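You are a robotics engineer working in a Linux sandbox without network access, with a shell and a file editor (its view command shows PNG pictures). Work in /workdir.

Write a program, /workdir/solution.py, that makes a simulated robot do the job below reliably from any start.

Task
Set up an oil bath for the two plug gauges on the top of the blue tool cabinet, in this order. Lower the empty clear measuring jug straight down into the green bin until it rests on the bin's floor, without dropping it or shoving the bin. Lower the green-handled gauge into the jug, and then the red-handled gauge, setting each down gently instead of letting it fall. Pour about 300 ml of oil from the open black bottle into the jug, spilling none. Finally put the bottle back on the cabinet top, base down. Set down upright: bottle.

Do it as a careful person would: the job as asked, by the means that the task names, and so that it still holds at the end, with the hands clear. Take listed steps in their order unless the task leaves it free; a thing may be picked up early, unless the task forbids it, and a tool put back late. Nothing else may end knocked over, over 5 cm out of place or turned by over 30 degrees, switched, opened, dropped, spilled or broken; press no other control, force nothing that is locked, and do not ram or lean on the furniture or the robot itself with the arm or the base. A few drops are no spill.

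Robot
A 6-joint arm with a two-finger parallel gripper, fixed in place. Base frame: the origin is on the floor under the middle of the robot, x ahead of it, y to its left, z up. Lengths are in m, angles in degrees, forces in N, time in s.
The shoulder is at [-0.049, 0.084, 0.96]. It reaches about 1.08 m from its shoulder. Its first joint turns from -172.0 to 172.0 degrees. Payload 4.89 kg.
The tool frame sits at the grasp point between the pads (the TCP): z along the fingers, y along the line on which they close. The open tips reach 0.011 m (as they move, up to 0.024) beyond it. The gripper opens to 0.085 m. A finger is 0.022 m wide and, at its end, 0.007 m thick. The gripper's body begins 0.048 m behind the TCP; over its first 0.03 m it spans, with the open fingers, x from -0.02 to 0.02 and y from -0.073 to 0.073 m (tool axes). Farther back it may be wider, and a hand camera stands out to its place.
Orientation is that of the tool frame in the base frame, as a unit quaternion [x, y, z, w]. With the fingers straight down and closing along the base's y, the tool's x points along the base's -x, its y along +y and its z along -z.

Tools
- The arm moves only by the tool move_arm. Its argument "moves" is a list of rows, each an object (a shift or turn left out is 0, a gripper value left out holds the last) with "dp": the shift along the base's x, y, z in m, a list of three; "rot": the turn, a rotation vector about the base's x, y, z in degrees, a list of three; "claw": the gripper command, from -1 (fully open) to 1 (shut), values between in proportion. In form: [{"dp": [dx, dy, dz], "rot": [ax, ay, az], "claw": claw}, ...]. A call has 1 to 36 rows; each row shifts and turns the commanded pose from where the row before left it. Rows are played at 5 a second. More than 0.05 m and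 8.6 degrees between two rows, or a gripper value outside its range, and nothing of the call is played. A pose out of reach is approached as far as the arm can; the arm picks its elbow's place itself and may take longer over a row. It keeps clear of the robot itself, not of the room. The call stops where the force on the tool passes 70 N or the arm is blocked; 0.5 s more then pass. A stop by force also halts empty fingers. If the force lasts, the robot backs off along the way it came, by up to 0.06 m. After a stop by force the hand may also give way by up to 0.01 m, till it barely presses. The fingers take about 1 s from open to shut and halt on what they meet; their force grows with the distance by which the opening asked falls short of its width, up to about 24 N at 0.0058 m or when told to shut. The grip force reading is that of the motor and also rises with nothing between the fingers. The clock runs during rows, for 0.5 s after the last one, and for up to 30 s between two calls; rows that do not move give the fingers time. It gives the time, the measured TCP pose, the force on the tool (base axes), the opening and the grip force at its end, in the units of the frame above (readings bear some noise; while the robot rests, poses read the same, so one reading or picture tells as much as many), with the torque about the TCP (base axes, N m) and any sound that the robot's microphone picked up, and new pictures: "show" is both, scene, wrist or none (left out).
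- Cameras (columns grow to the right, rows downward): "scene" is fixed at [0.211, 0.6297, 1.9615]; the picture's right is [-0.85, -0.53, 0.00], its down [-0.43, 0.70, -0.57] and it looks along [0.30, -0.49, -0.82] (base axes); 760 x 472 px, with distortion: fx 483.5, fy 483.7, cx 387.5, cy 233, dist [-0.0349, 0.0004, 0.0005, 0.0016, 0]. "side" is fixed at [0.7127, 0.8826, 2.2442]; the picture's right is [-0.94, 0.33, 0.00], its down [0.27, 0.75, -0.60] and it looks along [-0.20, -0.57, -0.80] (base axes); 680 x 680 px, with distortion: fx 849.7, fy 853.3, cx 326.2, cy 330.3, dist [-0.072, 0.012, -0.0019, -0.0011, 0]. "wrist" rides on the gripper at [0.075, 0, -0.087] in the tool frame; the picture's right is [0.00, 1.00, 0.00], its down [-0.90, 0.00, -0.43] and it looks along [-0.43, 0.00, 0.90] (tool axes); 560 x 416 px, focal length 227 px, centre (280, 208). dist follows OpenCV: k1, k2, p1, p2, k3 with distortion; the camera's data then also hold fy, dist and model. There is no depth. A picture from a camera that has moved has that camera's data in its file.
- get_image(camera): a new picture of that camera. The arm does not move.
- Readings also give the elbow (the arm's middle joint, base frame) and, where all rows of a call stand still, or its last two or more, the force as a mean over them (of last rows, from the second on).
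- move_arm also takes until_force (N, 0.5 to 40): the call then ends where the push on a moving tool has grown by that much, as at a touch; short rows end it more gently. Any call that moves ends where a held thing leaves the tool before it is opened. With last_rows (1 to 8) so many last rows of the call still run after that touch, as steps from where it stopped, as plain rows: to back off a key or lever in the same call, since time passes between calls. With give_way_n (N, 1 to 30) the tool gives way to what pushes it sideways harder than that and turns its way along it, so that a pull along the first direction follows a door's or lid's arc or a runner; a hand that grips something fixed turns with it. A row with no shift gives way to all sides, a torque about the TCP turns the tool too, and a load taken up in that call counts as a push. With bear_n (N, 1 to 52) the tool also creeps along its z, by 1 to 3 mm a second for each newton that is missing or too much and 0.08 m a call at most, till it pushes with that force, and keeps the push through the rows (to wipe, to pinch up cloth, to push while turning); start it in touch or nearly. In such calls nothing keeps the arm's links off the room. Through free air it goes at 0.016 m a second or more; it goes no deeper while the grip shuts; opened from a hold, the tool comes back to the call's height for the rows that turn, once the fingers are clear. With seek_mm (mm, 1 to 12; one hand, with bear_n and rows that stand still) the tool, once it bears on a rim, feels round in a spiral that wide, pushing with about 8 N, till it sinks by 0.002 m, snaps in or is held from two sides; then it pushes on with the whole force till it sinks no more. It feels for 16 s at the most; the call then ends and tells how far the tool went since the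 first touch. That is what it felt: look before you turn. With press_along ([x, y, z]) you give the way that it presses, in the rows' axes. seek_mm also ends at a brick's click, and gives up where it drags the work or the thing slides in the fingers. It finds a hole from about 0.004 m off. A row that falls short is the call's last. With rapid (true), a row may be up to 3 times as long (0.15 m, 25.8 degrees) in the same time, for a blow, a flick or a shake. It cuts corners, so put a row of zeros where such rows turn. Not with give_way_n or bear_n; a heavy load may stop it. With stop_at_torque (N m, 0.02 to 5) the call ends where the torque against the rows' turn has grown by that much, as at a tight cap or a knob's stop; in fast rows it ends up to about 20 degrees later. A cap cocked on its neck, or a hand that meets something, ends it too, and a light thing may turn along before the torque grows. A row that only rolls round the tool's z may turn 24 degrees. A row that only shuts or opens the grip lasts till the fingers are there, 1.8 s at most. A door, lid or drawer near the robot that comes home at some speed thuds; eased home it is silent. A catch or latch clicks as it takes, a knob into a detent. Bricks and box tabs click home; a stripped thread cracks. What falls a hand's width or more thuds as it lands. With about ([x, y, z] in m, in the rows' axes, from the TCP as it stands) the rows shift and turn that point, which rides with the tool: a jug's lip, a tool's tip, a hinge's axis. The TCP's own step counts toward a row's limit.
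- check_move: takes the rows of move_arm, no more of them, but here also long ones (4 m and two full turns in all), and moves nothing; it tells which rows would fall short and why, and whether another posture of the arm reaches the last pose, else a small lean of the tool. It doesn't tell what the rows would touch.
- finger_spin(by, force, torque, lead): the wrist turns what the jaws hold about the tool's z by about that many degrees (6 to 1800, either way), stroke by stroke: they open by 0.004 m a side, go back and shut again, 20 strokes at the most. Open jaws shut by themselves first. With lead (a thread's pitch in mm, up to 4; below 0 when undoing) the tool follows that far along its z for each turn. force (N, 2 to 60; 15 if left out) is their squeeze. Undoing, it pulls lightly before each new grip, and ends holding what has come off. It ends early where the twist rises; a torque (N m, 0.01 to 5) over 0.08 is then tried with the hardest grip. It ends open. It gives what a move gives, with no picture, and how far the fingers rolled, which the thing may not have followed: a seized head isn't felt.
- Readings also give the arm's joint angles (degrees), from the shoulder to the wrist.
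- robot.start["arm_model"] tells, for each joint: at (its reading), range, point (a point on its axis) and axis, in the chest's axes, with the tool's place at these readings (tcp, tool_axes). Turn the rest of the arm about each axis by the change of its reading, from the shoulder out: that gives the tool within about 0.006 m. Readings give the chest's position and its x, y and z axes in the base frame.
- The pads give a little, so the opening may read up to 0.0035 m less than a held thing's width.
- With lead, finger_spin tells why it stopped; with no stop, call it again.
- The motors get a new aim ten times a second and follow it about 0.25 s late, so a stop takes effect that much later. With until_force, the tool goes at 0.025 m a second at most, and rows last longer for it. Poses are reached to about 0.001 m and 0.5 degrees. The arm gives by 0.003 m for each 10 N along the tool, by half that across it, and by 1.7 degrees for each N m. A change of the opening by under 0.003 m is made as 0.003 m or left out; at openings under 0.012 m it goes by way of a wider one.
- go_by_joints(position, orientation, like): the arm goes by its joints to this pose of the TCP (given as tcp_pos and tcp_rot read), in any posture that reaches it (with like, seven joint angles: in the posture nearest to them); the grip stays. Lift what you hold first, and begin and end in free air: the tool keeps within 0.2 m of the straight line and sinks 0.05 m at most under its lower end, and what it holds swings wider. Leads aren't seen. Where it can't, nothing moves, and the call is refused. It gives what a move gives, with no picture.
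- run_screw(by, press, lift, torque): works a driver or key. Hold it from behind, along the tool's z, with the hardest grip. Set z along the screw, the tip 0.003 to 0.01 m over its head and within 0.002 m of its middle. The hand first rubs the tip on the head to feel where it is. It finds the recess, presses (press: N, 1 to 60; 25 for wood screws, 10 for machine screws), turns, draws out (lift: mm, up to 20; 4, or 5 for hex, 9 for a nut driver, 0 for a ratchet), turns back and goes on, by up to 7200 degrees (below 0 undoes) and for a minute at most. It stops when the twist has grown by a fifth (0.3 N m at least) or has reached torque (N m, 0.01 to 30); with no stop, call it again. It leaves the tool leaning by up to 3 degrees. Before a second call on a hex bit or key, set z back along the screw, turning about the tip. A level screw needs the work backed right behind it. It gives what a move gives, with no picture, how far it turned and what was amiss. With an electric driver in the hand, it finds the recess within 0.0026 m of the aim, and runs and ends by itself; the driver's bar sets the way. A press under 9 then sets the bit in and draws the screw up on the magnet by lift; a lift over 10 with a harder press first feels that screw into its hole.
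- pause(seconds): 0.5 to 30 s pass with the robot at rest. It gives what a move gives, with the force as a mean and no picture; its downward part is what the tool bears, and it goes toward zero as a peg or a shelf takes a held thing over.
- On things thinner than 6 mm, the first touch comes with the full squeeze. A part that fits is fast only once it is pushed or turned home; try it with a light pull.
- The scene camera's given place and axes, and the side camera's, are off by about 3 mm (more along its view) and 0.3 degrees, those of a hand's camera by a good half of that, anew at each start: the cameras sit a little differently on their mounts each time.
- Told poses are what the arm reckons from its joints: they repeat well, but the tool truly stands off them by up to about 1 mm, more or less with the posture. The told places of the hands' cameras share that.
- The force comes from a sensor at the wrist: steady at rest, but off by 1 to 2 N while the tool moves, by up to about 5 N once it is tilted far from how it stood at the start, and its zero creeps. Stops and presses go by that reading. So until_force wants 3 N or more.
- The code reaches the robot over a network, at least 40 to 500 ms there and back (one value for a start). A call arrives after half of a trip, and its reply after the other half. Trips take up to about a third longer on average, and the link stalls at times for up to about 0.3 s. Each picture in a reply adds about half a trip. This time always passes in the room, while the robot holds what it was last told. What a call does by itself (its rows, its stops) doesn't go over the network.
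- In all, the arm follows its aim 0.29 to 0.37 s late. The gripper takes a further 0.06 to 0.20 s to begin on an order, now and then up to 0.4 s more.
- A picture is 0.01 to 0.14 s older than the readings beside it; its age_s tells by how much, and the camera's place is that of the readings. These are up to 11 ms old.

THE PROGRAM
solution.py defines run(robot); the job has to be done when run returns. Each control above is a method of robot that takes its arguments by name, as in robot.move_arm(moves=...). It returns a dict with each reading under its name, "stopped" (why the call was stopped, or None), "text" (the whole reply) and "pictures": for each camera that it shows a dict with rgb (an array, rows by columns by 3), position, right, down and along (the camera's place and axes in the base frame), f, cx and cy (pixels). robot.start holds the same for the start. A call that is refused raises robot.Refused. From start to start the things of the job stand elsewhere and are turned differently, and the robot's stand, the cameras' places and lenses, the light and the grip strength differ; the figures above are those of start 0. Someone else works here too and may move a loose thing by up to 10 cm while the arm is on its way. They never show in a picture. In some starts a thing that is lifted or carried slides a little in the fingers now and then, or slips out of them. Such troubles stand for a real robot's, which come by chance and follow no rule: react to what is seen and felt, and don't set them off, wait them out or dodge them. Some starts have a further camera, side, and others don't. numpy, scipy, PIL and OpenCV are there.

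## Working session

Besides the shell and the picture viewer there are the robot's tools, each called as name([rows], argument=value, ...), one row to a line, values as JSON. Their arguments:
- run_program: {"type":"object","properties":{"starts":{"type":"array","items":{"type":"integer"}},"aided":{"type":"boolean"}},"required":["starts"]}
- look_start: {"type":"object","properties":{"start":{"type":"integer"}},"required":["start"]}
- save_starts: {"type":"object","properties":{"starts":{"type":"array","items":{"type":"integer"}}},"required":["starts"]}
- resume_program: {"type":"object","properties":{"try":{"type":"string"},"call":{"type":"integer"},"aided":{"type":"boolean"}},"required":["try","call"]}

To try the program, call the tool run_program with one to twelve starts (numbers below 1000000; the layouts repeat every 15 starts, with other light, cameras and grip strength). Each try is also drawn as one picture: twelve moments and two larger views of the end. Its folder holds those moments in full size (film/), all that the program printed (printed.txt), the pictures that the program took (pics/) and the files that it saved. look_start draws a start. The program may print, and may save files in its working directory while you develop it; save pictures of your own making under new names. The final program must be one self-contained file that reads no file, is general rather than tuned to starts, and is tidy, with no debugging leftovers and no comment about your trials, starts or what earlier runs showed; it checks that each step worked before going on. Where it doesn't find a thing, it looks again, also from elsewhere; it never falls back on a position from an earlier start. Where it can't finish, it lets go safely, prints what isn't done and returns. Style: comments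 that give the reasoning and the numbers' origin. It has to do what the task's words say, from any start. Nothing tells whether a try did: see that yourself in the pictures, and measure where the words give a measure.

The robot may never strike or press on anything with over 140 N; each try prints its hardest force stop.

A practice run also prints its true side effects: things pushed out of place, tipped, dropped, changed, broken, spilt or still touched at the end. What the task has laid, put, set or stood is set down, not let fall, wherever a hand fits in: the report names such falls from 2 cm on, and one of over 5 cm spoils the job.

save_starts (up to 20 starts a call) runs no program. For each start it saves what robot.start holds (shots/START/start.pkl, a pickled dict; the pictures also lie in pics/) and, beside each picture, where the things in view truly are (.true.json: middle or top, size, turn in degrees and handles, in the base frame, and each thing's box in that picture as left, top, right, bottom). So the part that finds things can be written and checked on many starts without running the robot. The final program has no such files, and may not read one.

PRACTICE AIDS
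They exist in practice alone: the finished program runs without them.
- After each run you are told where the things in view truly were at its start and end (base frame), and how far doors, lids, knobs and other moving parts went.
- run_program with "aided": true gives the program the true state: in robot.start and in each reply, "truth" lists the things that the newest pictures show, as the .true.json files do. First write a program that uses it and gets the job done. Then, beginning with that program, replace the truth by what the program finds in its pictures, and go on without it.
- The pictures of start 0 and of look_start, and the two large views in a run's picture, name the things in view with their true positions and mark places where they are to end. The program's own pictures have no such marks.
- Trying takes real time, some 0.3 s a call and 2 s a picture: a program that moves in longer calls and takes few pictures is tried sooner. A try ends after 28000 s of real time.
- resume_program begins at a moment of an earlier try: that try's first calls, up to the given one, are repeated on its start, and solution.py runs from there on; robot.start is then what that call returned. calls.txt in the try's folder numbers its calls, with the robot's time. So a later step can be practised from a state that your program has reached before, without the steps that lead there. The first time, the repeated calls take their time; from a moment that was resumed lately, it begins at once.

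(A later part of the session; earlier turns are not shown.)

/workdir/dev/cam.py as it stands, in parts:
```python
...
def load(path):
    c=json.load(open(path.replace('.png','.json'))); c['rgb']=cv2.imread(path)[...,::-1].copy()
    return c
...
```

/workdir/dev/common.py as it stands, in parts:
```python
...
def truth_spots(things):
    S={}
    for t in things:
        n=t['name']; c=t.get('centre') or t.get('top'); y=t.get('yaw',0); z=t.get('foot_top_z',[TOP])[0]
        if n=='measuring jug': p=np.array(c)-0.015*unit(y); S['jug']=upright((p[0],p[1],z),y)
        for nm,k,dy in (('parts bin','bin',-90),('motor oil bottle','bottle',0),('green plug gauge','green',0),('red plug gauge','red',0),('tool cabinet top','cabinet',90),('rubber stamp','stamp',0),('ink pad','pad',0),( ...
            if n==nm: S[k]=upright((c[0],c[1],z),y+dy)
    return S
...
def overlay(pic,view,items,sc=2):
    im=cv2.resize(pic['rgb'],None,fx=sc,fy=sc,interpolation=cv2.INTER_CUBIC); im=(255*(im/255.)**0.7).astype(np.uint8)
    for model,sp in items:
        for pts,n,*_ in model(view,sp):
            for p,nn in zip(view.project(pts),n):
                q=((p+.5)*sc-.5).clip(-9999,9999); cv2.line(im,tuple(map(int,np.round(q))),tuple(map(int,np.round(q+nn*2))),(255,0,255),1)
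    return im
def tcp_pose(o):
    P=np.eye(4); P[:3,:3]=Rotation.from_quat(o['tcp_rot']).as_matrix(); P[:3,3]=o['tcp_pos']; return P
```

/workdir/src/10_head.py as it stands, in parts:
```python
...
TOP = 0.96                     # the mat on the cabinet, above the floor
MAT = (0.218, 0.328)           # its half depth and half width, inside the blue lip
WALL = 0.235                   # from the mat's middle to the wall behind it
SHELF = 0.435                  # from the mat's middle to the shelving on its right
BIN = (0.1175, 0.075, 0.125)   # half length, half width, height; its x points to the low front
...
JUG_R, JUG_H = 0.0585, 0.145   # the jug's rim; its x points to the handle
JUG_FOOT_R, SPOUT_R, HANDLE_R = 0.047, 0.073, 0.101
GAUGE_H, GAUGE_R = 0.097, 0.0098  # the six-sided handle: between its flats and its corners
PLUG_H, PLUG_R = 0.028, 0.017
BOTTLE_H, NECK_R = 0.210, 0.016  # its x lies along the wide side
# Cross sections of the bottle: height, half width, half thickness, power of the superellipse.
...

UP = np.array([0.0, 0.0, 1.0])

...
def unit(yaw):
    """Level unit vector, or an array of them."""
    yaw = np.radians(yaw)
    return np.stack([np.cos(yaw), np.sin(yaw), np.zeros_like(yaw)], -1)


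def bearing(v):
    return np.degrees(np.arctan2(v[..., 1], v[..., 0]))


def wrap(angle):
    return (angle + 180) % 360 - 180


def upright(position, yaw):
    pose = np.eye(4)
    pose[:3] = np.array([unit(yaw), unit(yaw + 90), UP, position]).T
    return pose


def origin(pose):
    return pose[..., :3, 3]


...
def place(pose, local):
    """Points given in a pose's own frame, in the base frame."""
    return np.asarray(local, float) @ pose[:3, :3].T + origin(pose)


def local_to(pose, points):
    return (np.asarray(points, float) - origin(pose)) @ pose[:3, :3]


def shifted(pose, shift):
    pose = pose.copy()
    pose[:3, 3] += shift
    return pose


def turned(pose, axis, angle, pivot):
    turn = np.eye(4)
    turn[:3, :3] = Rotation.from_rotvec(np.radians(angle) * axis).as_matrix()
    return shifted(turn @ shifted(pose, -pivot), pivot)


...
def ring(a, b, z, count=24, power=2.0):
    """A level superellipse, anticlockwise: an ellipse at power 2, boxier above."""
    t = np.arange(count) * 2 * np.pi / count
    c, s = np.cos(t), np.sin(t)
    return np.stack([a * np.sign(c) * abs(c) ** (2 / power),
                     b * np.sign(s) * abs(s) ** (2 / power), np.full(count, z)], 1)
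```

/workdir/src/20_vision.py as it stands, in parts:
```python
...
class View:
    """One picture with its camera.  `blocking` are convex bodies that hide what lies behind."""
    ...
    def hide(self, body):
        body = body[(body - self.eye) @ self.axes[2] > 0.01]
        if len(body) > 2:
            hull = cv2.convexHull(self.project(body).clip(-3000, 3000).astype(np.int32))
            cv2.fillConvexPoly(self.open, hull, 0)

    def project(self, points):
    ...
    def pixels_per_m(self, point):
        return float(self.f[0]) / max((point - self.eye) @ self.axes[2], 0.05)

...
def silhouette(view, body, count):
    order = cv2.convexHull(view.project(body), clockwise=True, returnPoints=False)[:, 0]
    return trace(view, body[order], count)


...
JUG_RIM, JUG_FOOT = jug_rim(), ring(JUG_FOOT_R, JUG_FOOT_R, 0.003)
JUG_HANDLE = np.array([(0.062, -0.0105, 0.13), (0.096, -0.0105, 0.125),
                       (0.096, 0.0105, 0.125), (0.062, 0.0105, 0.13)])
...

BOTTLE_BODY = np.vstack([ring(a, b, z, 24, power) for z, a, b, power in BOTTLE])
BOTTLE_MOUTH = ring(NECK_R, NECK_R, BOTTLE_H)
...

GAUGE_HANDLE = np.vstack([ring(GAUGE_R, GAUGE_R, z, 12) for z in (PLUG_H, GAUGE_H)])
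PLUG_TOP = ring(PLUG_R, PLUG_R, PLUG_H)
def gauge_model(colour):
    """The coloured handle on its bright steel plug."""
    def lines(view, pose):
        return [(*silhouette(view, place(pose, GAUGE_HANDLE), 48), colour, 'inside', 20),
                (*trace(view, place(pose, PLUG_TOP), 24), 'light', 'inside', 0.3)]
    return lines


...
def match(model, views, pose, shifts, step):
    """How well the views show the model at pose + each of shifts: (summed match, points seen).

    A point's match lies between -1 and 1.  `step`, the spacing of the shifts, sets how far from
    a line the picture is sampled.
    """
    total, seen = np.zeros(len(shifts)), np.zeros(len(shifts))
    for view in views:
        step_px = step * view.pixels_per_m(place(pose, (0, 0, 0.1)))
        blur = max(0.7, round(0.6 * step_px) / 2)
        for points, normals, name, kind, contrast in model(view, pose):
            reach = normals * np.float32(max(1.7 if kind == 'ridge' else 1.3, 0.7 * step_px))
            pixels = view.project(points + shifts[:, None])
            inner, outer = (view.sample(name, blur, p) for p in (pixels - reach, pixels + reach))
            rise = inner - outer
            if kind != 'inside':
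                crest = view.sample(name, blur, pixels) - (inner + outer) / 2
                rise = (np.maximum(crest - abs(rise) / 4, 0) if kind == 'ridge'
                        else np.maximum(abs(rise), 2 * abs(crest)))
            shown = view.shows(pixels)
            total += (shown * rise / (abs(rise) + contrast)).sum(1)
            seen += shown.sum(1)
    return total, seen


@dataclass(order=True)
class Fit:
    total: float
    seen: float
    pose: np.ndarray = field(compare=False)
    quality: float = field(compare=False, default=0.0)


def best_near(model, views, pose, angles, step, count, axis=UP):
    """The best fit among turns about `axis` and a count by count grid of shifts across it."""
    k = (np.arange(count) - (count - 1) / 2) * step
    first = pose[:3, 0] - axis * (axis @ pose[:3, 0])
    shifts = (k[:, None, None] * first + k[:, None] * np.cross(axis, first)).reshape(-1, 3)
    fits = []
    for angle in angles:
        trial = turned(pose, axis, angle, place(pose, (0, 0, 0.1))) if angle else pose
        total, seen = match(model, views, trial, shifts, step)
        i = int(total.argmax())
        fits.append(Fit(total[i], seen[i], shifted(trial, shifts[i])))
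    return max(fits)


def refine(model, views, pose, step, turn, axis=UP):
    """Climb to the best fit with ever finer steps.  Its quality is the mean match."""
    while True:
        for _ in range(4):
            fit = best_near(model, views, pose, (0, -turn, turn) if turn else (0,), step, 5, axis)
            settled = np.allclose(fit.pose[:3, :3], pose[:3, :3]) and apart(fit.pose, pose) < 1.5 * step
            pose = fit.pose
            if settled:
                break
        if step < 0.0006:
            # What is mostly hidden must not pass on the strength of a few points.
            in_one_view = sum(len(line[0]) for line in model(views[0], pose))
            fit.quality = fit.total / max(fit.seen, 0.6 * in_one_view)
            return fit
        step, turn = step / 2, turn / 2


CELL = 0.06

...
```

View /workdir/dev/m.png

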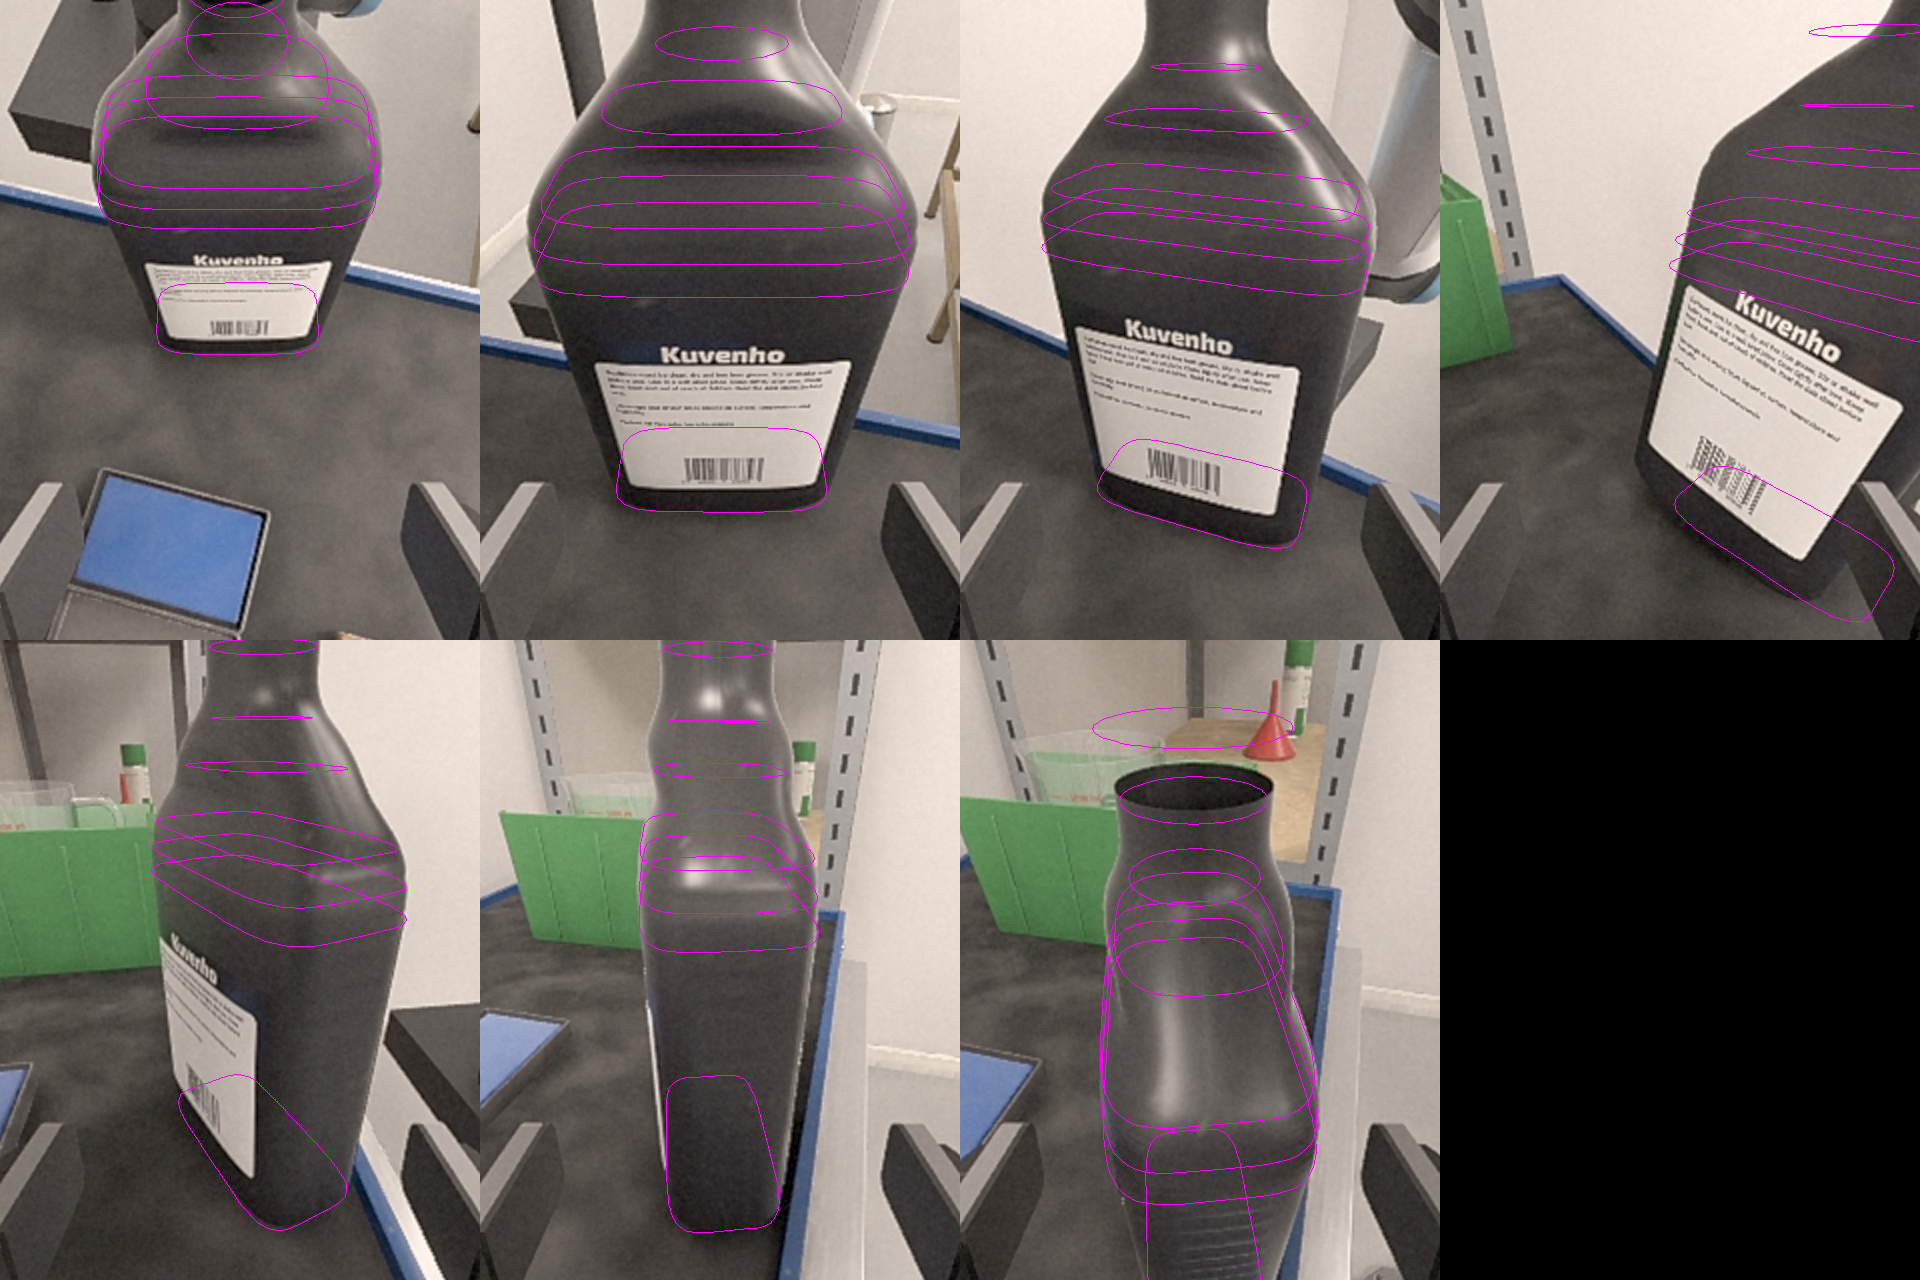

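```bash
cd /workdir && cat > dev/fitb2.py <<'E'
from common import *
A=pickle.load(open('runs/005_start1/log.pkl','rb')); B=pickle.load(open('runs/006_start1/log.pkl','rb'))
L=[o for t,o in pickle.load(open('runs/010_start1/log.pkl','rb')) if t=='b']
def bp(c,yaw,tilt):
    P=upright((0,0,0),yaw); P=turned(P,unit(yaw+90),tilt,np.zeros(3)); P[:3,3]=np.array(c)-P[:3,2]*0.1113; return P
items=[(A[5][1],bp((.446,.16,1.0713),-75,0)),(A[8][1],bp((.446,.16,1.0713),-75,0)),(B[5][1],bp((.6,-.033,1.181),-80,40)),(B[157][1],bp((.488,-.034,1.162),-80,52))]
items+=[(L[i],truth_spots(L[i]['truth'])['bottle']) for i in (0,1,4,5,6)]
V=[View(o['pictures']['wrist']) for o,P in items]; Ps=[P for o,P in items]
for v in V: v.open[330:]=0
S=np.array([(0.004,.0575,.028,5),(.147,.0585,.029,4.5),(.155,.0575,.0285,4.5),(.163,.052,.0265,4),(.173,.042,.023,3),(.183,.031,.0225,2.5),(.19,.023,.02,2.2),(.197,.0175,.0175,2),(.212,.0168,.0168,2)])
def outline(view,parts,counts):
    hulls=[cv2.convexHull(view.project(p)) for p in parts]; P=[];N=[]
    for i,(p,c) in enumerate(zip(parts,counts)):
        pts,n=silhouette(view,p,c); px=view.project(pts)+2*n
        keep=[all(cv2.pointPolygonTest(h,tuple(map(float,q)),False)<0 for j,h in enumerate(hulls) if j!=i) for q in px]
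        P.append(pts[keep]);N.append(n[keep])
    return np.vstack(P),np.vstack(N)
def mk(S):
    R=[ring(a,b,z,32,pw) for z,a,b,pw in S]; parts=[np.vstack(R[:5]),np.vstack(R[4:8]),np.vstack(R[7:])]
    return lambda view,pose:[(*outline(view,[place(pose,p) for p in parts],(100,60,40)),'light','any',0.3)]
Z=np.zeros((1,3))
def sc(m,v,P,st):
    t,s=match(m,[v],P,Z,st/v.pixels_per_m(place(P,(0,0,.1)))); return t[0]/s[0]
for st,d in ((6,.001),(4,.0007),(3,.0005),(2,.0003),(1.5,.0002)):
  for rep in range(2):
    m=mk(S)
    for i,v in enumerate(V):
        for ax in np.eye(3):
            C=[shifted(Ps[i],ax*d*k) for k in (0,-1,1)]
            Ps[i]=max(C,key=lambda P:sc(m,v,P,st)-2000*np.sum((origin(P)-origin(items[i][1]))**2))
    tot=lambda S:sum(sc(mk(S),v,P,st) for v,P in zip(V,Ps))
    best=tot(S)
    for r in range(1,len(S)):
        for c,dd in ((1,d),(2,d/2),(3,d*300),(0,d)):
            if (r>=7 and c in(2,3)) or (c==0 and r<8): continue
            for sg in(1,-1):
                T=S.copy(); T[r,c]+=sg*dd
                if r>=7: T[r,2]=T[r,1]
                t=tot(T)
                if t>best: best,S=t,T; break
  print(st,best/len(V))
print(S.round(4)); print([np.round((origin(P)-origin(it[1]))*1e3,1) for P,it in zip(Ps,items)])
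ims=[overlay(o['pictures']['wrist'],v,[(mk(S),P)])[:700,320:800] for (o,_),v,P in zip(items,V,Ps)]
cv2.imwrite('dev/m.png',np.vstack([np.hstack(ims[:4]),np.hstack(ims[5:])])[...,::-1])
E
time python dev/fitb2.py
```

```text
6 0.6038819608552001
4 0.6259953919355632
3 0.5874217001394902
2 0.5549045956649604
1.5 0.5416122573415039
[[4.000e-03 5.750e-02 2.800e-02 5.000e+00]
 [1.470e-01 5.920e-02 2.880e-02 4.500e+00]
 [1.550e-01 5.580e-02 2.850e-02 4.290e+00]
 [1.630e-01 5.390e-02 2.520e-02 3.940e+00]
 [1.730e-01 4.350e-02 2.220e-02 3.210e+00]
 [1.830e-01 3.470e-02 2.350e-02 2.500e+00]
 [1.900e-01 2.360e-02 2.160e-02 2.860e+00]
 [1.970e-01 1.820e-02 1.820e-02 2.000e+00]
 [2.138e-01 1.560e-02 1.560e-02 2.000e+00]]
[array([ 0. , -0.6, -1.1]), array([-0.3, -0.7,  0. ]), array([-0.3, -0.7, -0.3]), array([ 0.3, -0.9,  0.5]), array([-1. , -0.8, -0.5]), array([-0.8, -0.1, -1.5]), array([ 0.1, -0.9, -0.2]), array([ 0.3, -1. , -1.4]), array([ 0. , -1.3, -0.8])]
real	0m8.539s
user	0m8.478s
sys	0m0.220s
```

View /workdir/dev/m.png

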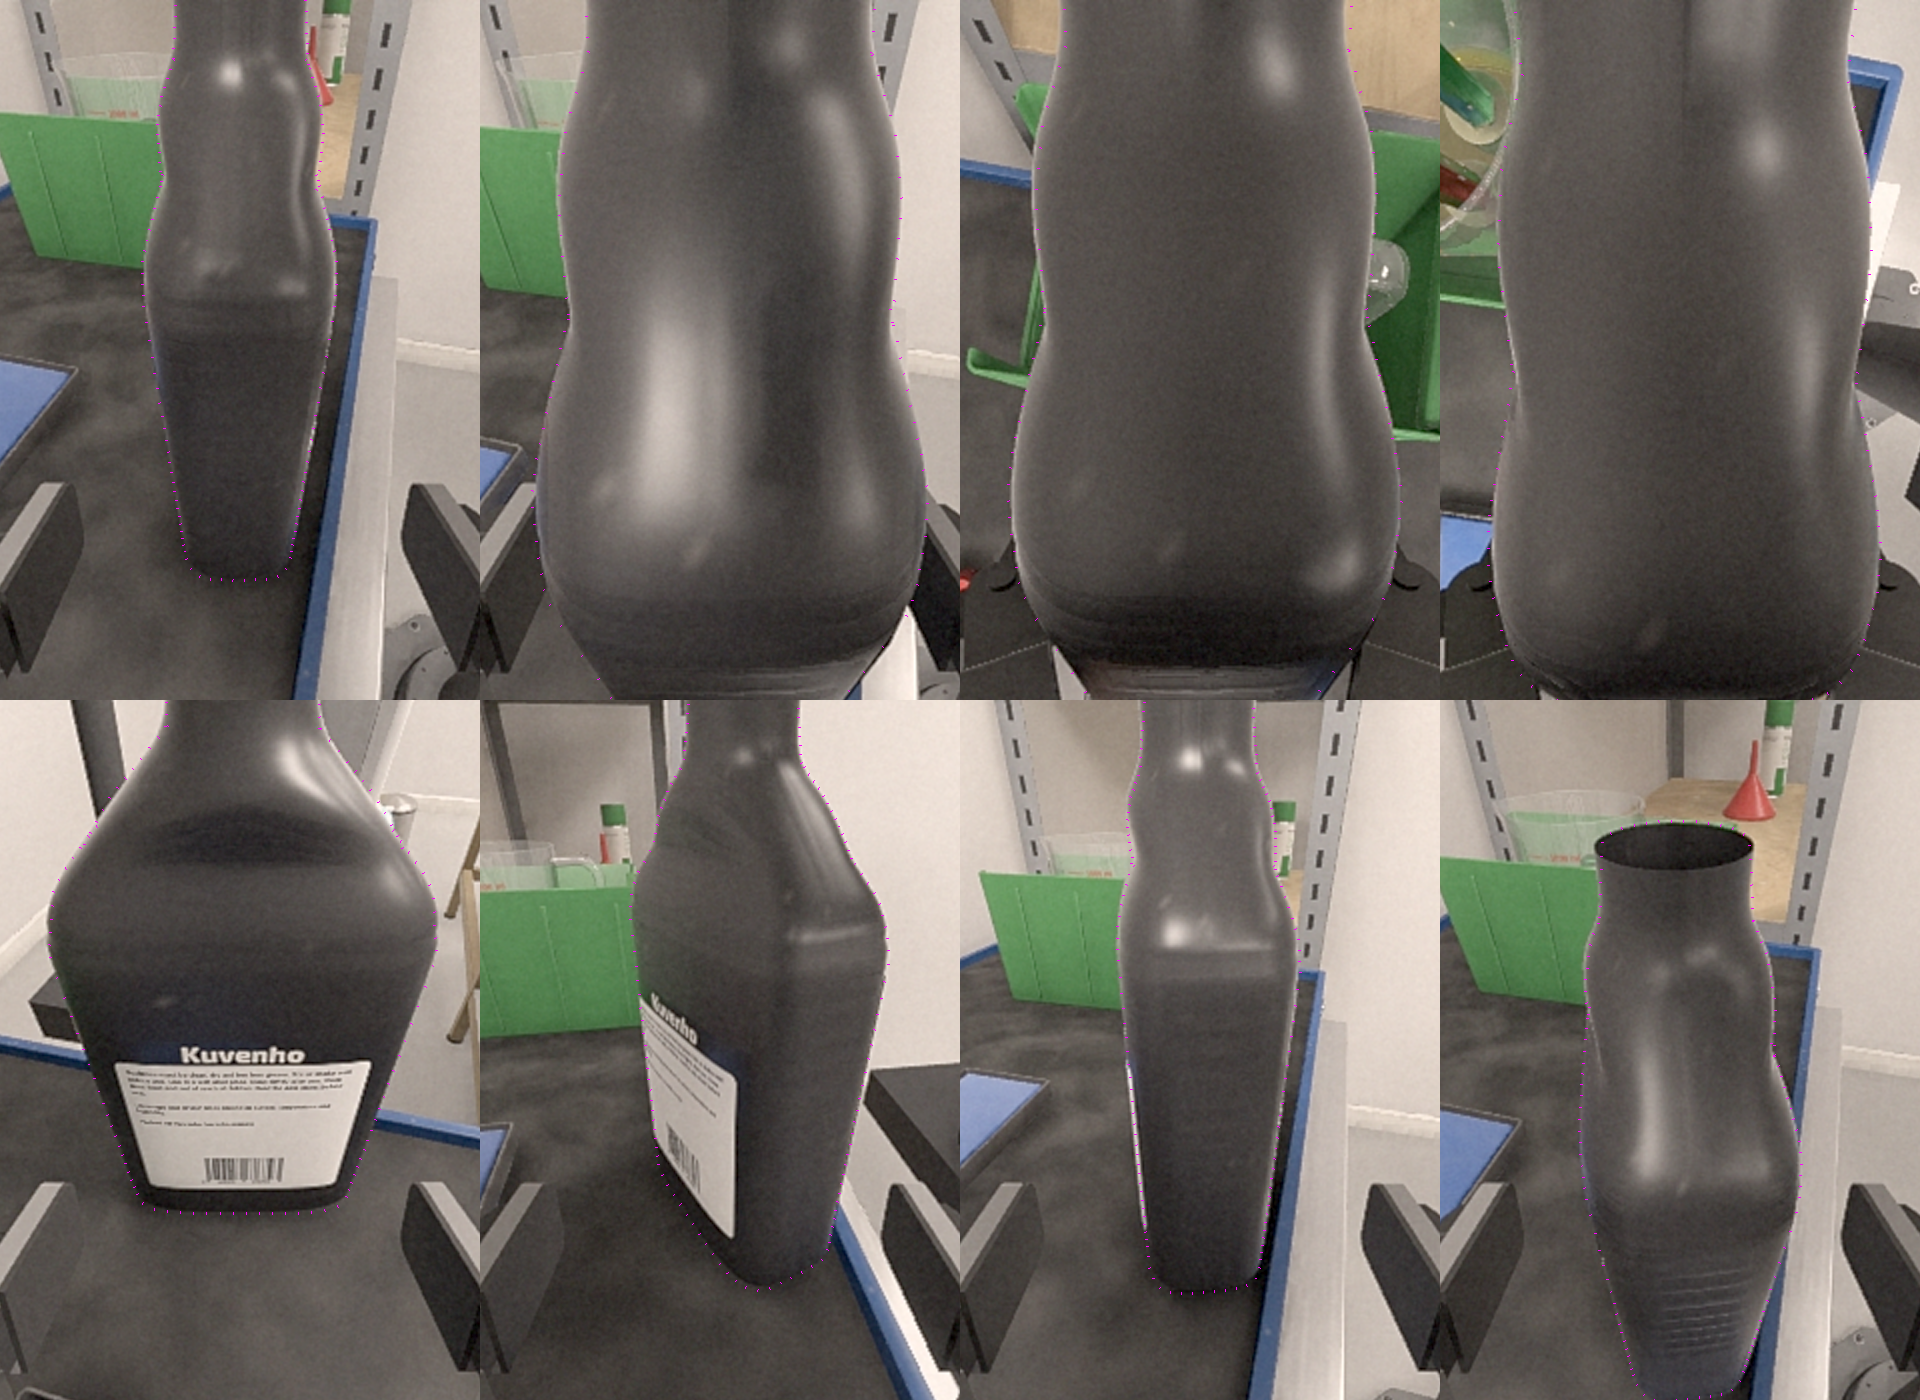

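```bash
cd /workdir && cat > dev/t3.py <<'E'
from common import *
for r,sel in (('005_start1',lambda i,t:i in (7,10,13,17,19,21,63,65,67,69)),('006_start1',lambda i,t:True)):
    L=pickle.load(open(f'runs/{r}/log.pkl','rb')); last=None
    for i,(t,o) in enumerate(L):
        if 'mean force' in o and sel(i,t) and (t!=last or r[2]=='5'):
            last=t; P=tcp_pose(o); R=P[:3,:3]; F=R.T@o['ft_force']; T=R.T@o['torque']
            pitch=np.degrees(np.arcsin(-R[2,2])); 
            if R[2,0]<0: pitch=180-pitch
            print(r,i,t,'pitch %.1f'%pitch,'Fz %.2f'%o['mean force'][2],'Ty %.3f'%T[1],'Ts %.3f'%(T[1]+.142*F[0]),'open',o['opening'],o['grip_force'])
E
python dev/t3.py
```

```text
005_start1 7  pitch 20.1 Fz 0.82 Ty -0.465 Ts -0.155 open 0.0851 0.0
005_start1 10  pitch 20.1 Fz 1.33 Ty -0.680 Ts -0.432 open 0.0571 35.2
005_start1 13  pitch 20.1 Fz -5.43 Ty -0.727 Ts -1.221 open 0.0571 35.7
005_start1 17  pitch 20.0 Fz -5.78 Ty -0.703 Ts -1.225 open 0.0571 35.3
005_start1 19  pitch 19.9 Fz -6.39 Ty -0.601 Ts -1.224 open 0.0571 35.2
005_start1 21  pitch 20.0 Fz -5.79 Ty -0.681 Ts -1.232 open 0.0571 35.1
005_start1 63  pitch 39.9 Fz -5.83 Ty -0.616 Ts -0.942 open 0.0571 35.0
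005_start1 65  pitch 20.3 Fz -6.37 Ty -0.661 Ts -1.216 open 0.0571 35.7
005_start1 67  pitch 39.6 Fz -6.55 Ty -0.604 Ts -0.946 open 0.0571 35.4
005_start1 69  pitch 20.4 Fz -5.98 Ty -0.675 Ts -1.231 open 0.0571 35.6
006_start1 6  pitch 60.1 Fz -6.34 Ty -0.298 Ts -0.556 open 0.0571 34.8
006_start1 8 p46 pitch 66.1 Fz -6.19 Ty -0.325 Ts -0.419 open 0.0571 35.7
006_start1 17 p49 pitch 69.1 Fz -6.36 Ty -0.182 Ts -0.351 open 0.0571 35.9
006_start1 26 p52 pitch 72.1 Fz -6.73 Ty -0.072 Ts -0.285 open 0.0571 35.1
006_start1 35 p55 pitch 74.9 Fz -7.02 Ty -0.173 Ts -0.206 open 0.0571 35.5
006_start1 44 p58 pitch 78.0 Fz -7.35 Ty -0.048 Ts -0.149 open 0.0571 35.8
006_start1 53 p61 pitch 81.0 Fz -7.45 Ty 0.023 Ts -0.099 open 0.0571 35.7
006_start1 62 p64 pitch 83.9 Fz -6.59 Ty 0.010 Ts -0.023 open 0.0571 35.4
006_start1 71 p67 pitch 87.1 Fz -6.60 Ty 0.005 Ts 0.037 open 0.0571 35.0
006_start1 80 p70 pitch 90.0 Fz -7.87 Ty 0.223 Ts 0.119 open 0.0571 35.3
006_start1 89 p73 pitch 93.0 Fz -7.52 Ty 0.142 Ts 0.161 open 0.0571 35.3
006_start1 98 p76 pitch 95.7 Fz -7.45 Ty 0.131 Ts 0.217 open 0.0571 35.0
006_start1 107 p79 pitch 99.3 Fz -7.20 Ty 0.264 Ts 0.281 open 0.0571 35.2
006_start1 116 p82 pitch 101.9 Fz -7.38 Ty 0.199 Ts 0.323 open 0.0571 34.5
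006_start1 125 p85 pitch 105.2 Fz -7.31 Ty 0.192 Ts 0.392 open 0.0571 35.1
006_start1 134 p88 pitch 107.9 Fz -7.14 Ty 0.323 Ts 0.410 open 0.0571 34.8
006_start1 143 p91 pitch 110.9 Fz -6.34 Ty 0.288 Ts 0.445 open 0.0571 35.0
006_start1 155  pitch 80.2 Fz -5.41 Ty 0.035 Ts -0.071 open 0.0571 35.3
```

```bash
cd /workdir && python - <<'E'
import re
p='src/10_head.py'; s=open(p).read()
a=s.index('BOTTLE_H, NECK_R'); b=s.index('UP = np.array')
s=s[:a]+'''BOTTLE_H, NECK_R = 0.213, 0.016  # its x lies along the wide side
# Cross sections of the bottle: height, half width, half thickness, power of the superellipse.
BOTTLE = [(0.004, 0.0575, 0.028, 5.0), (0.147, 0.059, 0.0288, 4.5), (0.155, 0.0565, 0.0285, 4.3),
          (0.163, 0.0535, 0.0252, 3.9), (0.173, 0.0435, 0.0222, 3.2), (0.183, 0.0345, 0.0235, 2.5),
          (0.190, 0.0236, 0.0216, 2.8), (0.197, 0.018, 0.018, 2.0), (BOTTLE_H, NECK_R, NECK_R, 2.0)]

'''+s[b:]
open(p,'w').write(s)
p='src/20_vision.py'; s=open(p).read()
a=s.index('BOTTLE_BODY = '); b=s.index('GAUGE_HANDLE = ')
s=s[:a]+'''BOTTLE_RINGS = [ring(a, b, z, 32, power) for z, a, b, power in BOTTLE]
# The bottle has a waist at the shoulder and at the neck; these three pieces are each convex.
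BOTTLE_PIECES = [np.vstack(rings) for rings in (BOTTLE_RINGS[:5], BOTTLE_RINGS[4:8], BOTTLE_RINGS[7:])]


def bottle_lines(view, pose):
    pieces = [place(pose, piece) for piece in BOTTLE_PIECES]
    hulls = [cv2.convexHull(view.project(piece)) for piece in pieces]
    lines = []
    for i, count in enumerate((90, 40, 30)):
        points, normals = silhouette(view, pieces[i], count)
        # The dark mouth shows against the body; other edges only where no piece lies behind.
        free = local_to(pose, points)[:, 2] > BOTTLE_H - 0.001
        for j, pixel in enumerate((view.project(points) + 2 * normals).tolist()):
            free[j] |= all(cv2.pointPolygonTest(hull, pixel, False) < 0 for hull in hulls)
        lines.append((points[free], normals[free], 'light', 'any', 0.15))
    return lines


'''+s[b:]
s=s.replace('''        for points, normals, name, kind, contrast in model(view, pose):
''','''        for points, normals, name, kind, contrast in model(view, pose):
            if not len(points):
                continue
''')
a=s.index('def best_near'); b=s.index('CELL = 0.06')
s=s[:a]+'''def best_near(model, views, pose, angles, step, count, axis=None):
    """The best fit among some turns and a grid of shifts, count of them each way.

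    A standing thing turns about the vertical and shifts level.  A held one turns about `axis`,
    the line between the pads, and shifts in all three directions.
    """
    k = (np.arange(count) - (count - 1) / 2) * step
    shifts = np.stack(np.meshgrid(k, k, [0.0] if axis is None else k), -1).reshape(-1, 3)
    fits = []
    for angle in angles:
        trial = turned(pose, UP if axis is None else axis, angle, place(pose, (0, 0, 0.1)))
        total, seen = match(model, views, trial, shifts, step)
        i = int(total.argmax())
        fits.append(Fit(total[i], seen[i], shifted(trial, shifts[i])))
    return max(fits)


def refine(model, views, pose, step, turn, axis=None):
    """Climb to the best fit with ever finer steps.  Its quality is the mean match."""
    while True:
        for _ in range(4):
            fit = best_near(model, views, pose, (0, -turn, turn) if turn else (0,), step, 5, axis)
            change, pose = abs(fit.pose - pose), fit.pose
            if change[:3, :3].max() < 1e-6 and change.max() < 1.5 * step:
                break
        if step < 0.0006:
            # What is mostly hidden must not pass on the strength of a few points.
            in_one_view = sum(len(line[0]) for line in model(views[0], pose))
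            fit.quality = fit.total / max(fit.seen, 0.6 * in_one_view)
            return fit
        step, turn = step / 2, turn / 2


'''+s[b:]
s+='''
@dataclass
class Kind:
    """What is known of a thing beforehand."""
    model: object
    step: float        # spacing of the rough search, about the width of its finest line
    rough_yaws: tuple
    yaws: tuple
    least: float       # the least quality that counts as found
    solids: list       # boxes with round corners: middle x, half length, half width, radius, height
    shell: np.ndarray = None   # points on its surface, to keep clear of things when it is carried

    @property
    def turn(self):
        return 4.0 if len(self.yaws) > 1 else 0.0


def gauge_kind(colour):
    shell = np.vstack([ring(PLUG_R, PLUG_R, z, 8) for z in (0, PLUG_H, 0.06)])
    solids = [(0, 0, 0, PLUG_R, PLUG_H), (0, 0, 0, 0.0105, GAUGE_H)]
    return Kind(gauge_model(colour), 0.006, (0,), (0,), 0.25, solids, shell)


JUG_SHELL = np.vstack([ring(r, r, z, 16) for r, z in ((0.025, 0), (JUG_FOOT_R, 0), (0.053, 0.07))]
                      + [JUG_RIM[::4], JUG_HANDLE, (HANDLE_R, 0, 0.04)])
BOTTLE_SHELL = np.vstack([ring(0.0585, 0.029, z, 12, 5) for z in np.arange(0, 0.14, 0.025)]
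                         + [points[::4] for points in BOTTLE_RINGS[1:]])
KINDS = {
    'bin': Kind(bin_lines, 0.012, range(0, 180, 15), range(0, 360, 10), 0.35, [(0, *BIN[:2], 0, BIN[2])]),
    'jug': Kind(jug_lines, 0.004, (0, 180), range(0, 360, 10), 0.2,
                [(0, 0, 0, 0.06, JUG_H), ((HANDLE_R - SPOUT_R) / 2, 0.075, 0, 0.012, JUG_H)], JUG_SHELL),
    'bottle': Kind(bottle_lines, 0.006, range(0, 180, 20), range(0, 180, 10), 0.4,
                   [(0, 0.049, 0.019, 0.01, 0.168), (0, 0.02, 0, 0.024, 0.19), (0, 0, 0, 0.018, 0.222)],
                   BOTTLE_SHELL),
    'green': gauge_kind('green'),
    'red': gauge_kind('red'),
    'stamp': Kind(stamp_lines, 0.008, (0,), (0,), 0.35, [(0, 0, 0, 0.035, 0.03), (0, 0, 0, 0.016, 0.078)]),
}

'''
open(p,'w').write(s)
E
cat > src/30_arm.py <<'E'

# ---------------------------------------------------------------- the arm in the room

def tool_poses(aims):
    """Poses of the tool for aims (x, y, z, heading, pitch).

    The fingers point to `heading`, `pitch` below level, and close along a level line.  The camera
    is on top, so that at pitch 90 it is on the side that `heading` points to.
    """
    aims = np.asarray(aims, float)
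    ahead, pitch = unit(aims[..., 3]), np.radians(aims[..., 4:])
    x, z = ahead * np.sin(pitch) + UP * np.cos(pitch), ahead * np.cos(pitch) - UP * np.sin(pitch)
    poses = np.zeros(aims.shape[:-1] + (4, 4))
    poses[..., :3, :] = np.stack([x, np.cross(z, x), z, aims[..., :3]], -1)
    poses[..., 3, 3] = 1
    return poses


def aim_of(pose):
    heading = bearing(pose[:3, 1]) + 90
    pitch = np.degrees(np.arctan2(-pose[2, 2], pose[:3, 2] @ unit(heading)))
    return np.array([*origin(pose), heading, pitch])


def raised(aim, height):
    return aim + (0, 0, height, 0, 0)


def backed(aim, distance):
    """The aim drawn back along the fingers."""
    return aim - (*(distance * tool_poses(aim)[:3, 2]), 0, 0)


def along(aims, step=0.02, turn=5.0):
    """The path through aims, cut into short pieces."""
    path = [aims[0]]
    for a, b in zip(aims, aims[1:]):
        count = np.ceil(max(np.linalg.norm((b - a)[:3]) / step, np.hypot(*(b - a)[3:]) / turn, 1))
        path.extend(np.linspace(a, b, int(count) + 1)[1:])
    return np.array(path)


def hand_spheres(opening):
    """The hand as spheres (x, y, z, r) in the tool's frame, after the maker's sizes."""
    h = opening / 2
    fingers = [(h + 0.005, 0.016 - 0.15 * opening, 0.012), (h + 0.008, -0.012, 0.014),
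               (min(h + 0.02, 0.054), -0.036, 0.019), (0.05, -0.066, 0.022)]
    body = [(0, -0.075, 0.03), (0, -0.11, 0.042), (-0.035, -0.1, 0.026), (0.052, -0.112, 0.02),
            (0.081, -0.098, 0.022), (0, -0.15, 0.045), (0, -0.195, 0.05)]
    return np.array([(0, side * y, z, r) for y, z, r in fingers for side in (1, -1)]
                    + [(x, 0, z, r) for x, z, r in body])


def hand_bodies(opening):
    """Convex bodies round those parts of the hand that its own camera sees."""
    h, tip = opening / 2, 0.026 - 0.15 * opening
    pad = [(h - 0.001, tip), (h + 0.012, tip), (h - 0.001, -0.03), (h + 0.03, -0.03)]
    links = [(h, -0.02), (h + 0.035, -0.02), (0.0, -0.07), (0.075, -0.07)]
    bodies = [[(x, side * y, z) for x in (-half, half) for y, z in outline]
              for half, outline in ((0.013, pad), (0.021, links)) for side in (1, -1)]
    return bodies + [np.vstack([ring(0.022, 0.035, -0.046, 12, 5), ring(0.039, 0.039, -0.075, 12)])]


def distance_to(solid, points):
    middle, length, width, radius, height = solid
    aside = np.hypot(np.maximum(abs(points[..., 0] - middle) - length, 0),
                     np.maximum(abs(points[..., 1]) - width, 0)) - radius
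    return np.hypot(np.maximum(aside, 0), np.maximum(points[..., 2] - height, 0))


class Room:
    """Where the cabinet and the things on it were last seen."""

    CLUTTER = 0.024  # height of the ink pad, the bottle's cap and the cabinet's lip

    def __init__(self, cabinet):
        self.cabinet, self.things = cabinet, {}

    def distance(self, points, ignoring=()):
        p = local_to(self.cabinet, points)
        nearest = np.minimum(WALL - p[..., 0], np.hypot(np.maximum(p[..., 1] + SHELF, 0),
                                                        np.maximum(-p[..., 0] - 0.26, 0)))
        if 'mat' not in ignoring:
            nearest = np.minimum(nearest, distance_to((0, *MAT, 0.015, self.CLUTTER), p))
        for name, pose in self.things.items():
            if name not in ignoring:
                p = local_to(pose, points)
                for solid in KINDS[name].solids:
                    nearest = np.minimum(nearest, distance_to(solid, p))
        return nearest


class Linkage:
    """The arm's joints in closed form, in the posture it starts in: elbow up, wrist down."""

    def __init__(self, start):
        model = start['arm_model']
        points, axes = np.array(model['point']), np.array(model['axis'])
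        self.shoulder = points[0] + start['chest position']
        self.upper = np.linalg.norm(np.cross(points[3] - points[1], axes[1]))
        self.fore = np.linalg.norm(np.cross(points[4] - points[3], axes[1]))
        self.aside = (points[5] - points[0]) @ axes[1]
        self.wrist = abs((points[6] - points[5]) @ axes[5])
        self.hand = (np.array(model['tcp']) - points[5]) @ axes[6]
        # 6 degrees short of each stop; the third of the seven listed joints doesn't move.
        self.limits = np.delete(model['range'], 2, 0) + (6, -6)

    def solve(self, poses):
        """For n poses: whether each is in reach, and the links as spheres (n, k, 4)."""
        x, z = poses[:, :3, 0], poses[:, :3, 2]
        centre = origin(poses) - self.hand * z - self.shoulder
        q1 = bearing(centre) - np.degrees(np.arcsin(
            (self.aside / np.hypot(centre[:, 0], centre[:, 1])).clip(0, 1)))
        ahead, left = unit(q1), unit(q1 + 90)
        fifth = np.cross(z, left)
        bent = np.linalg.norm(fifth, axis=1)  # near 0 the fourth and the sixth axis fall in line
        fifth /= np.maximum(bent, 1e-6)[:, None]
        wrist = centre - self.wrist * fifth - self.aside * left
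        span = np.linalg.norm(wrist, axis=1)

        def from_vertical(v):
            return np.degrees(np.arctan2((v * ahead).sum(1), v[:, 2]))

        def facing(side, a, b):
            return np.degrees(np.arccos(((a * a + b * b - side * side) / (2 * a * b)).clip(-1, 1)))

        q2 = from_vertical(wrist) - facing(self.fore, self.upper, span)
        q3 = 180 - facing(span, self.upper, self.fore)
        q4 = wrap(q2 + q3 - from_vertical(fifth)) + 90
        q6 = np.degrees(np.arctan2((np.cross(x, fifth) * z).sum(1), -(x * fifth).sum(1)))
        joints = np.stack([q1, q2, q3, q4, np.full_like(q1, 90), q6], 1)
        in_reach = (((joints > self.limits[:, 0]) & (joints < self.limits[:, 1])).all(1)
                    & (q3 > 20) & (bent > 0.3))
        elbow = self.upper * (ahead * np.sin(np.radians(q2))[:, None] + UP * np.cos(np.radians(q2))[:, None])
        offset = self.aside * left
        links = ([(0 * elbow, 0.08), (offset, 0.08)]
                 + [(offset + t * elbow, 0.06) for t in (0.2, 0.4, 0.6, 0.8, 1.0)]
                 + [(elbow + t * (wrist - elbow), 0.055 - 0.012 * t) for t in np.linspace(0, 0.8, 6)]
                 + [(wrist - 0.01 * left, 0.055), (wrist + offset / 2, 0.05), (wrist + offset, 0.058),
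                    (centre - self.wrist * fifth / 2, 0.05), (centre, 0.058)])
        return in_reach, np.stack([np.c_[p + self.shoulder, np.full(len(p), r)] for p, r in links], 1)

    INNER_LINKS = 13  # so many of the spheres, from the shoulder out, can be met by the hand


class Again(Exception):
    """Something went otherwise than planned; the step may be begun anew."""


@dataclass
class Load:
    name: str
    grip: np.ndarray   # the thing's pose in the tool's frame
    width: float


class Arm:
    """Moves the arm along paths that keep clear of the room, and knows what the hand holds."""

    OPEN = 0.085
    MARGIN = 0.03   # room wanted on the way; it covers the model's and the pictures' errors well
    TIGHT = 0.004   # the least room allowed, next to the thing being worked on
    HIGH = 0.24     # above this height over the mat nothing stands, wherever it was moved to

    def __init__(self, robot):
        self.robot, self.reading = robot, robot.start
        self.linkage = Linkage(robot.start)
        self.room = self.load = None

    @property
    def pose(self):
        pose = np.eye(4)
        pose[:3] = np.c_[Rotation.from_quat(self.reading['tcp_rot']).as_matrix(), self.reading['tcp_pos']]
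        return pose

    @property
    def aim(self):
        return aim_of(self.pose)

    @property
    def opening(self):
        return self.reading['opening']

    def spheres(self, aims, opening, load):
        """In reach or not, the links' spheres, and those of the hand with its load."""
        poses, hand = tool_poses(aims), hand_spheres(opening)
        if load:
            shell = place(load.grip, KINDS[load.name].shell)
            hand = np.vstack([hand, np.c_[shell, np.zeros(len(shell))]])
        centres = hand[:, :3] @ poses[:, :3, :3].transpose(0, 2, 1) + origin(poses)[:, None]
        radii = np.broadcast_to(hand[:, 3:], centres.shape[:2] + (1,))
        return *self.linkage.solve(poses), np.concatenate([centres, radii], -1)

    def clearance(self, aims, opening, load=None, ignoring=()):
        """For each aim the room left to the things and to the arm itself; -1 if out of reach."""
        in_reach, links, hand = self.spheres(np.array(aims), opening, load)
        both = np.concatenate([links, hand], 1)
        ignoring = (*ignoring, load.name) if load else ignoring
        room = (self.room.distance(both[..., :3], ignoring) - both[..., 3]).min(1)
        inner = links[:, None, :Linkage.INNER_LINKS]
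        own = (np.linalg.norm(hand[:, :, None, :3] - inner[..., :3], axis=-1)
               - hand[:, :, None, 3] - inner[..., 3]).min((1, 2))
        return np.where(in_reach, np.minimum(room, own), -1.0)

    def route(self, goal):
        """The cheapest of a few ways to the goal: straight, over the top, or by the middle."""
        start, ways = self.aim, []
        end = np.array([*goal[:3], start[3] + wrap(goal[3] - start[3]), goal[4]])
        other_way_round = end - (0, 0, 0, np.copysign(360, end[3] - start[3]), 0)
        for end in (end, other_way_round):
            ways.append([start, end])
            for height in TOP + np.array([0.2, 0.28, 0.37]):
                up, down = (raised(aim, max(height - aim[2], 0)) for aim in (start, end))
                ways += [[start, up, down, end]]
                for x, y in ((-0.04, 0.0), (-0.04, 0.2), (0.06, 0.1)):
                    hub = place(self.room.cabinet, (x, y, height - TOP))
                    ways += [[start, up, np.r_[hub, start[3:]], np.r_[hub, end[3:]], down, end],
                             [start, np.r_[hub, (start[3:] + end[3:]) / 2], end]]
        least = min(self.TIGHT, *self.clearance([start, end], self.opening, self.load) - 0.001)
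        best, best_cost = None, np.inf
        for way in ways:
            path = along(way)
            steps = np.diff(path, axis=0)
            cost = np.linalg.norm(steps * (1, 1, 1, 0.002, 0.002), axis=1).sum()
            if cost > best_cost:
                continue
            room = self.clearance(path, self.opening, self.load)
            hand = self.spheres(path, self.opening, self.load)[2]
            low = (TOP + self.HIGH - (hand[..., 2] - hand[..., 3]).min(1)).clip(0, 0.1)
            # Tight places cost extra, and so does sweeping low over the mat.
            cost += 4 * (self.MARGIN - room).clip(0).sum() + 40 * low[1:] @ np.hypot(*steps.T[:2])
            if room.min() >= max(least, 0.001) and cost < best_cost:
                best, best_cost = way, cost
        return best

    def call(self, control, **arguments):
        self.reading = control(**arguments)
        # Fingers that shut further than the pads can give have lost what they held.
        if self.load and self.opening < self.load.width - 0.007:
            name, self.load = self.load.name, None
            raise Again(f'the {NAMES[name]} slipped out of the fingers')
        return self.reading

    def follow(self, aims, step=0.035, turn=7.0, **options):
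        """Go through aims, step and turn a row.  True if the move was stopped on the way."""
        start = self.aim
        start[3] = aims[0][3] + wrap(start[3] - aims[0][3])
        poses = list(tool_poses(along([start, *aims], step, turn)[1:]))
        while poses:
            part, poses = [self.pose, *poses[:36]], poses[36:]
            rows = [{'dp': (origin(b) - origin(a)).tolist(),
                     'rot': Rotation.from_matrix(b[:3, :3] @ a[:3, :3].T).as_rotvec(degrees=True).tolist()}
                    for a, b in zip(part, part[1:])]
            if self.call(self.robot.move_arm, moves=rows, **options)['stopped']:
                return True
        return False

    def move(self, *aims, **options):
        """A move through free air."""
        stopped = self.follow(aims, **options)
        if stopped or np.linalg.norm(self.aim[:3] - aims[-1][:3]) > 0.01:
            raise Again(f"the arm didn't get to its aim ({self.reading['stopped'] or 'fell short'})")

    def travel(self, goal):
        way = self.route(goal)
        if way is None:
            raise Again('no clear way was found')
        self.move(*way)

    def feel_to(self, aim, step=0.005):
        """A slow move that ends at a touch, 4 N being the least that the sensor tells safely."""
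        return self.follow([aim], step, 2.0, until_force=4)

    def set_opening(self, width):
        claw = float(np.clip(1 - 2 * width / self.OPEN, -1, 1))
        self.call(self.robot.move_arm, moves=[{'claw': claw}, {}])

    def wrist_view(self, hide_load=False):
        pose = self.pose
        view = View(self.robot.get_image(camera='wrist')['pictures']['wrist'],
                    [place(pose, body) for body in hand_bodies(self.opening)])
        return view

    def scene_view(self):
        _, links, hand = self.spheres(self.aim[None], self.opening, self.load)
        view = View(self.robot.get_image(camera='scene')['pictures']['scene'])
        disc = ring(1, 1, 0, 12) @ view.axes
        for *centre, radius in np.vstack([links[0], hand[0]]):
            view.hide(centre + (radius + 0.02) * disc)
        return view


NAMES = {'bin': 'green bin', 'jug': 'measuring jug', 'bottle': 'oil bottle', 'stamp': 'rubber stamp',
         'green': 'green gauge', 'red': 'red gauge'}

E
cat > dev/t4.py <<'E'
from common import *
d=pickle.load(open('shots/1/start.pkl','rb')); K=Linkage(d); print(vars(K))
for r in ('004_start1','005_start1','006_start1','010_start1'):
    L=[o for t,o in pickle.load(open(f'runs/{r}/log.pkl','rb')) if 'tcp_pos' in o]
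    P=np.array([tcp_pose(o) for o in L]); ok,links=K.solve(P)
    el=np.array([o['elbow'] for o in L]); print(r,ok.mean(),abs(links[:,7,:3]-el).max(0),[L[i]['joint angles'] for i in np.where(~ok)[0][:3]])
    print(max(abs(tool_poses(aim_of(p))-p).max() for p in P))
E
python dev/t4.py; df -h /workdir | tail -1
```

```text
{'shoulder': array([0.06, 0.  , 0.96]), 'upper': np.float64(0.42497772035109377), 'fore': np.float64(0.3919850234327359), 'aside': np.float64(0.133924), 'wrist': np.float64(0.1000195), 'hand': np.float64(0.24203882999999998), 'limits': array([[-164.,  164.],
       [ -89.,  106.],
       [   8.,  158.],
       [ -60.,  267.],
       [-164.,  164.],
       [-169.,  169.]])}
004_start1 1.0 [0.00478342 0.0073725  0.00062482] []
0.00774895543001506
005_start1 1.0 [0.00502664 0.00648    0.00068991] []
0.007418120323071042
006_start1 1.0 [0.00465469 0.00744533 0.00053874] []
0.005328320010868415
010_start1 1.0 [0.00533954 0.00727081 0.00040983] []
0.007014122165625192
/dev/vda        252G  2.1G   80G   3% /
```

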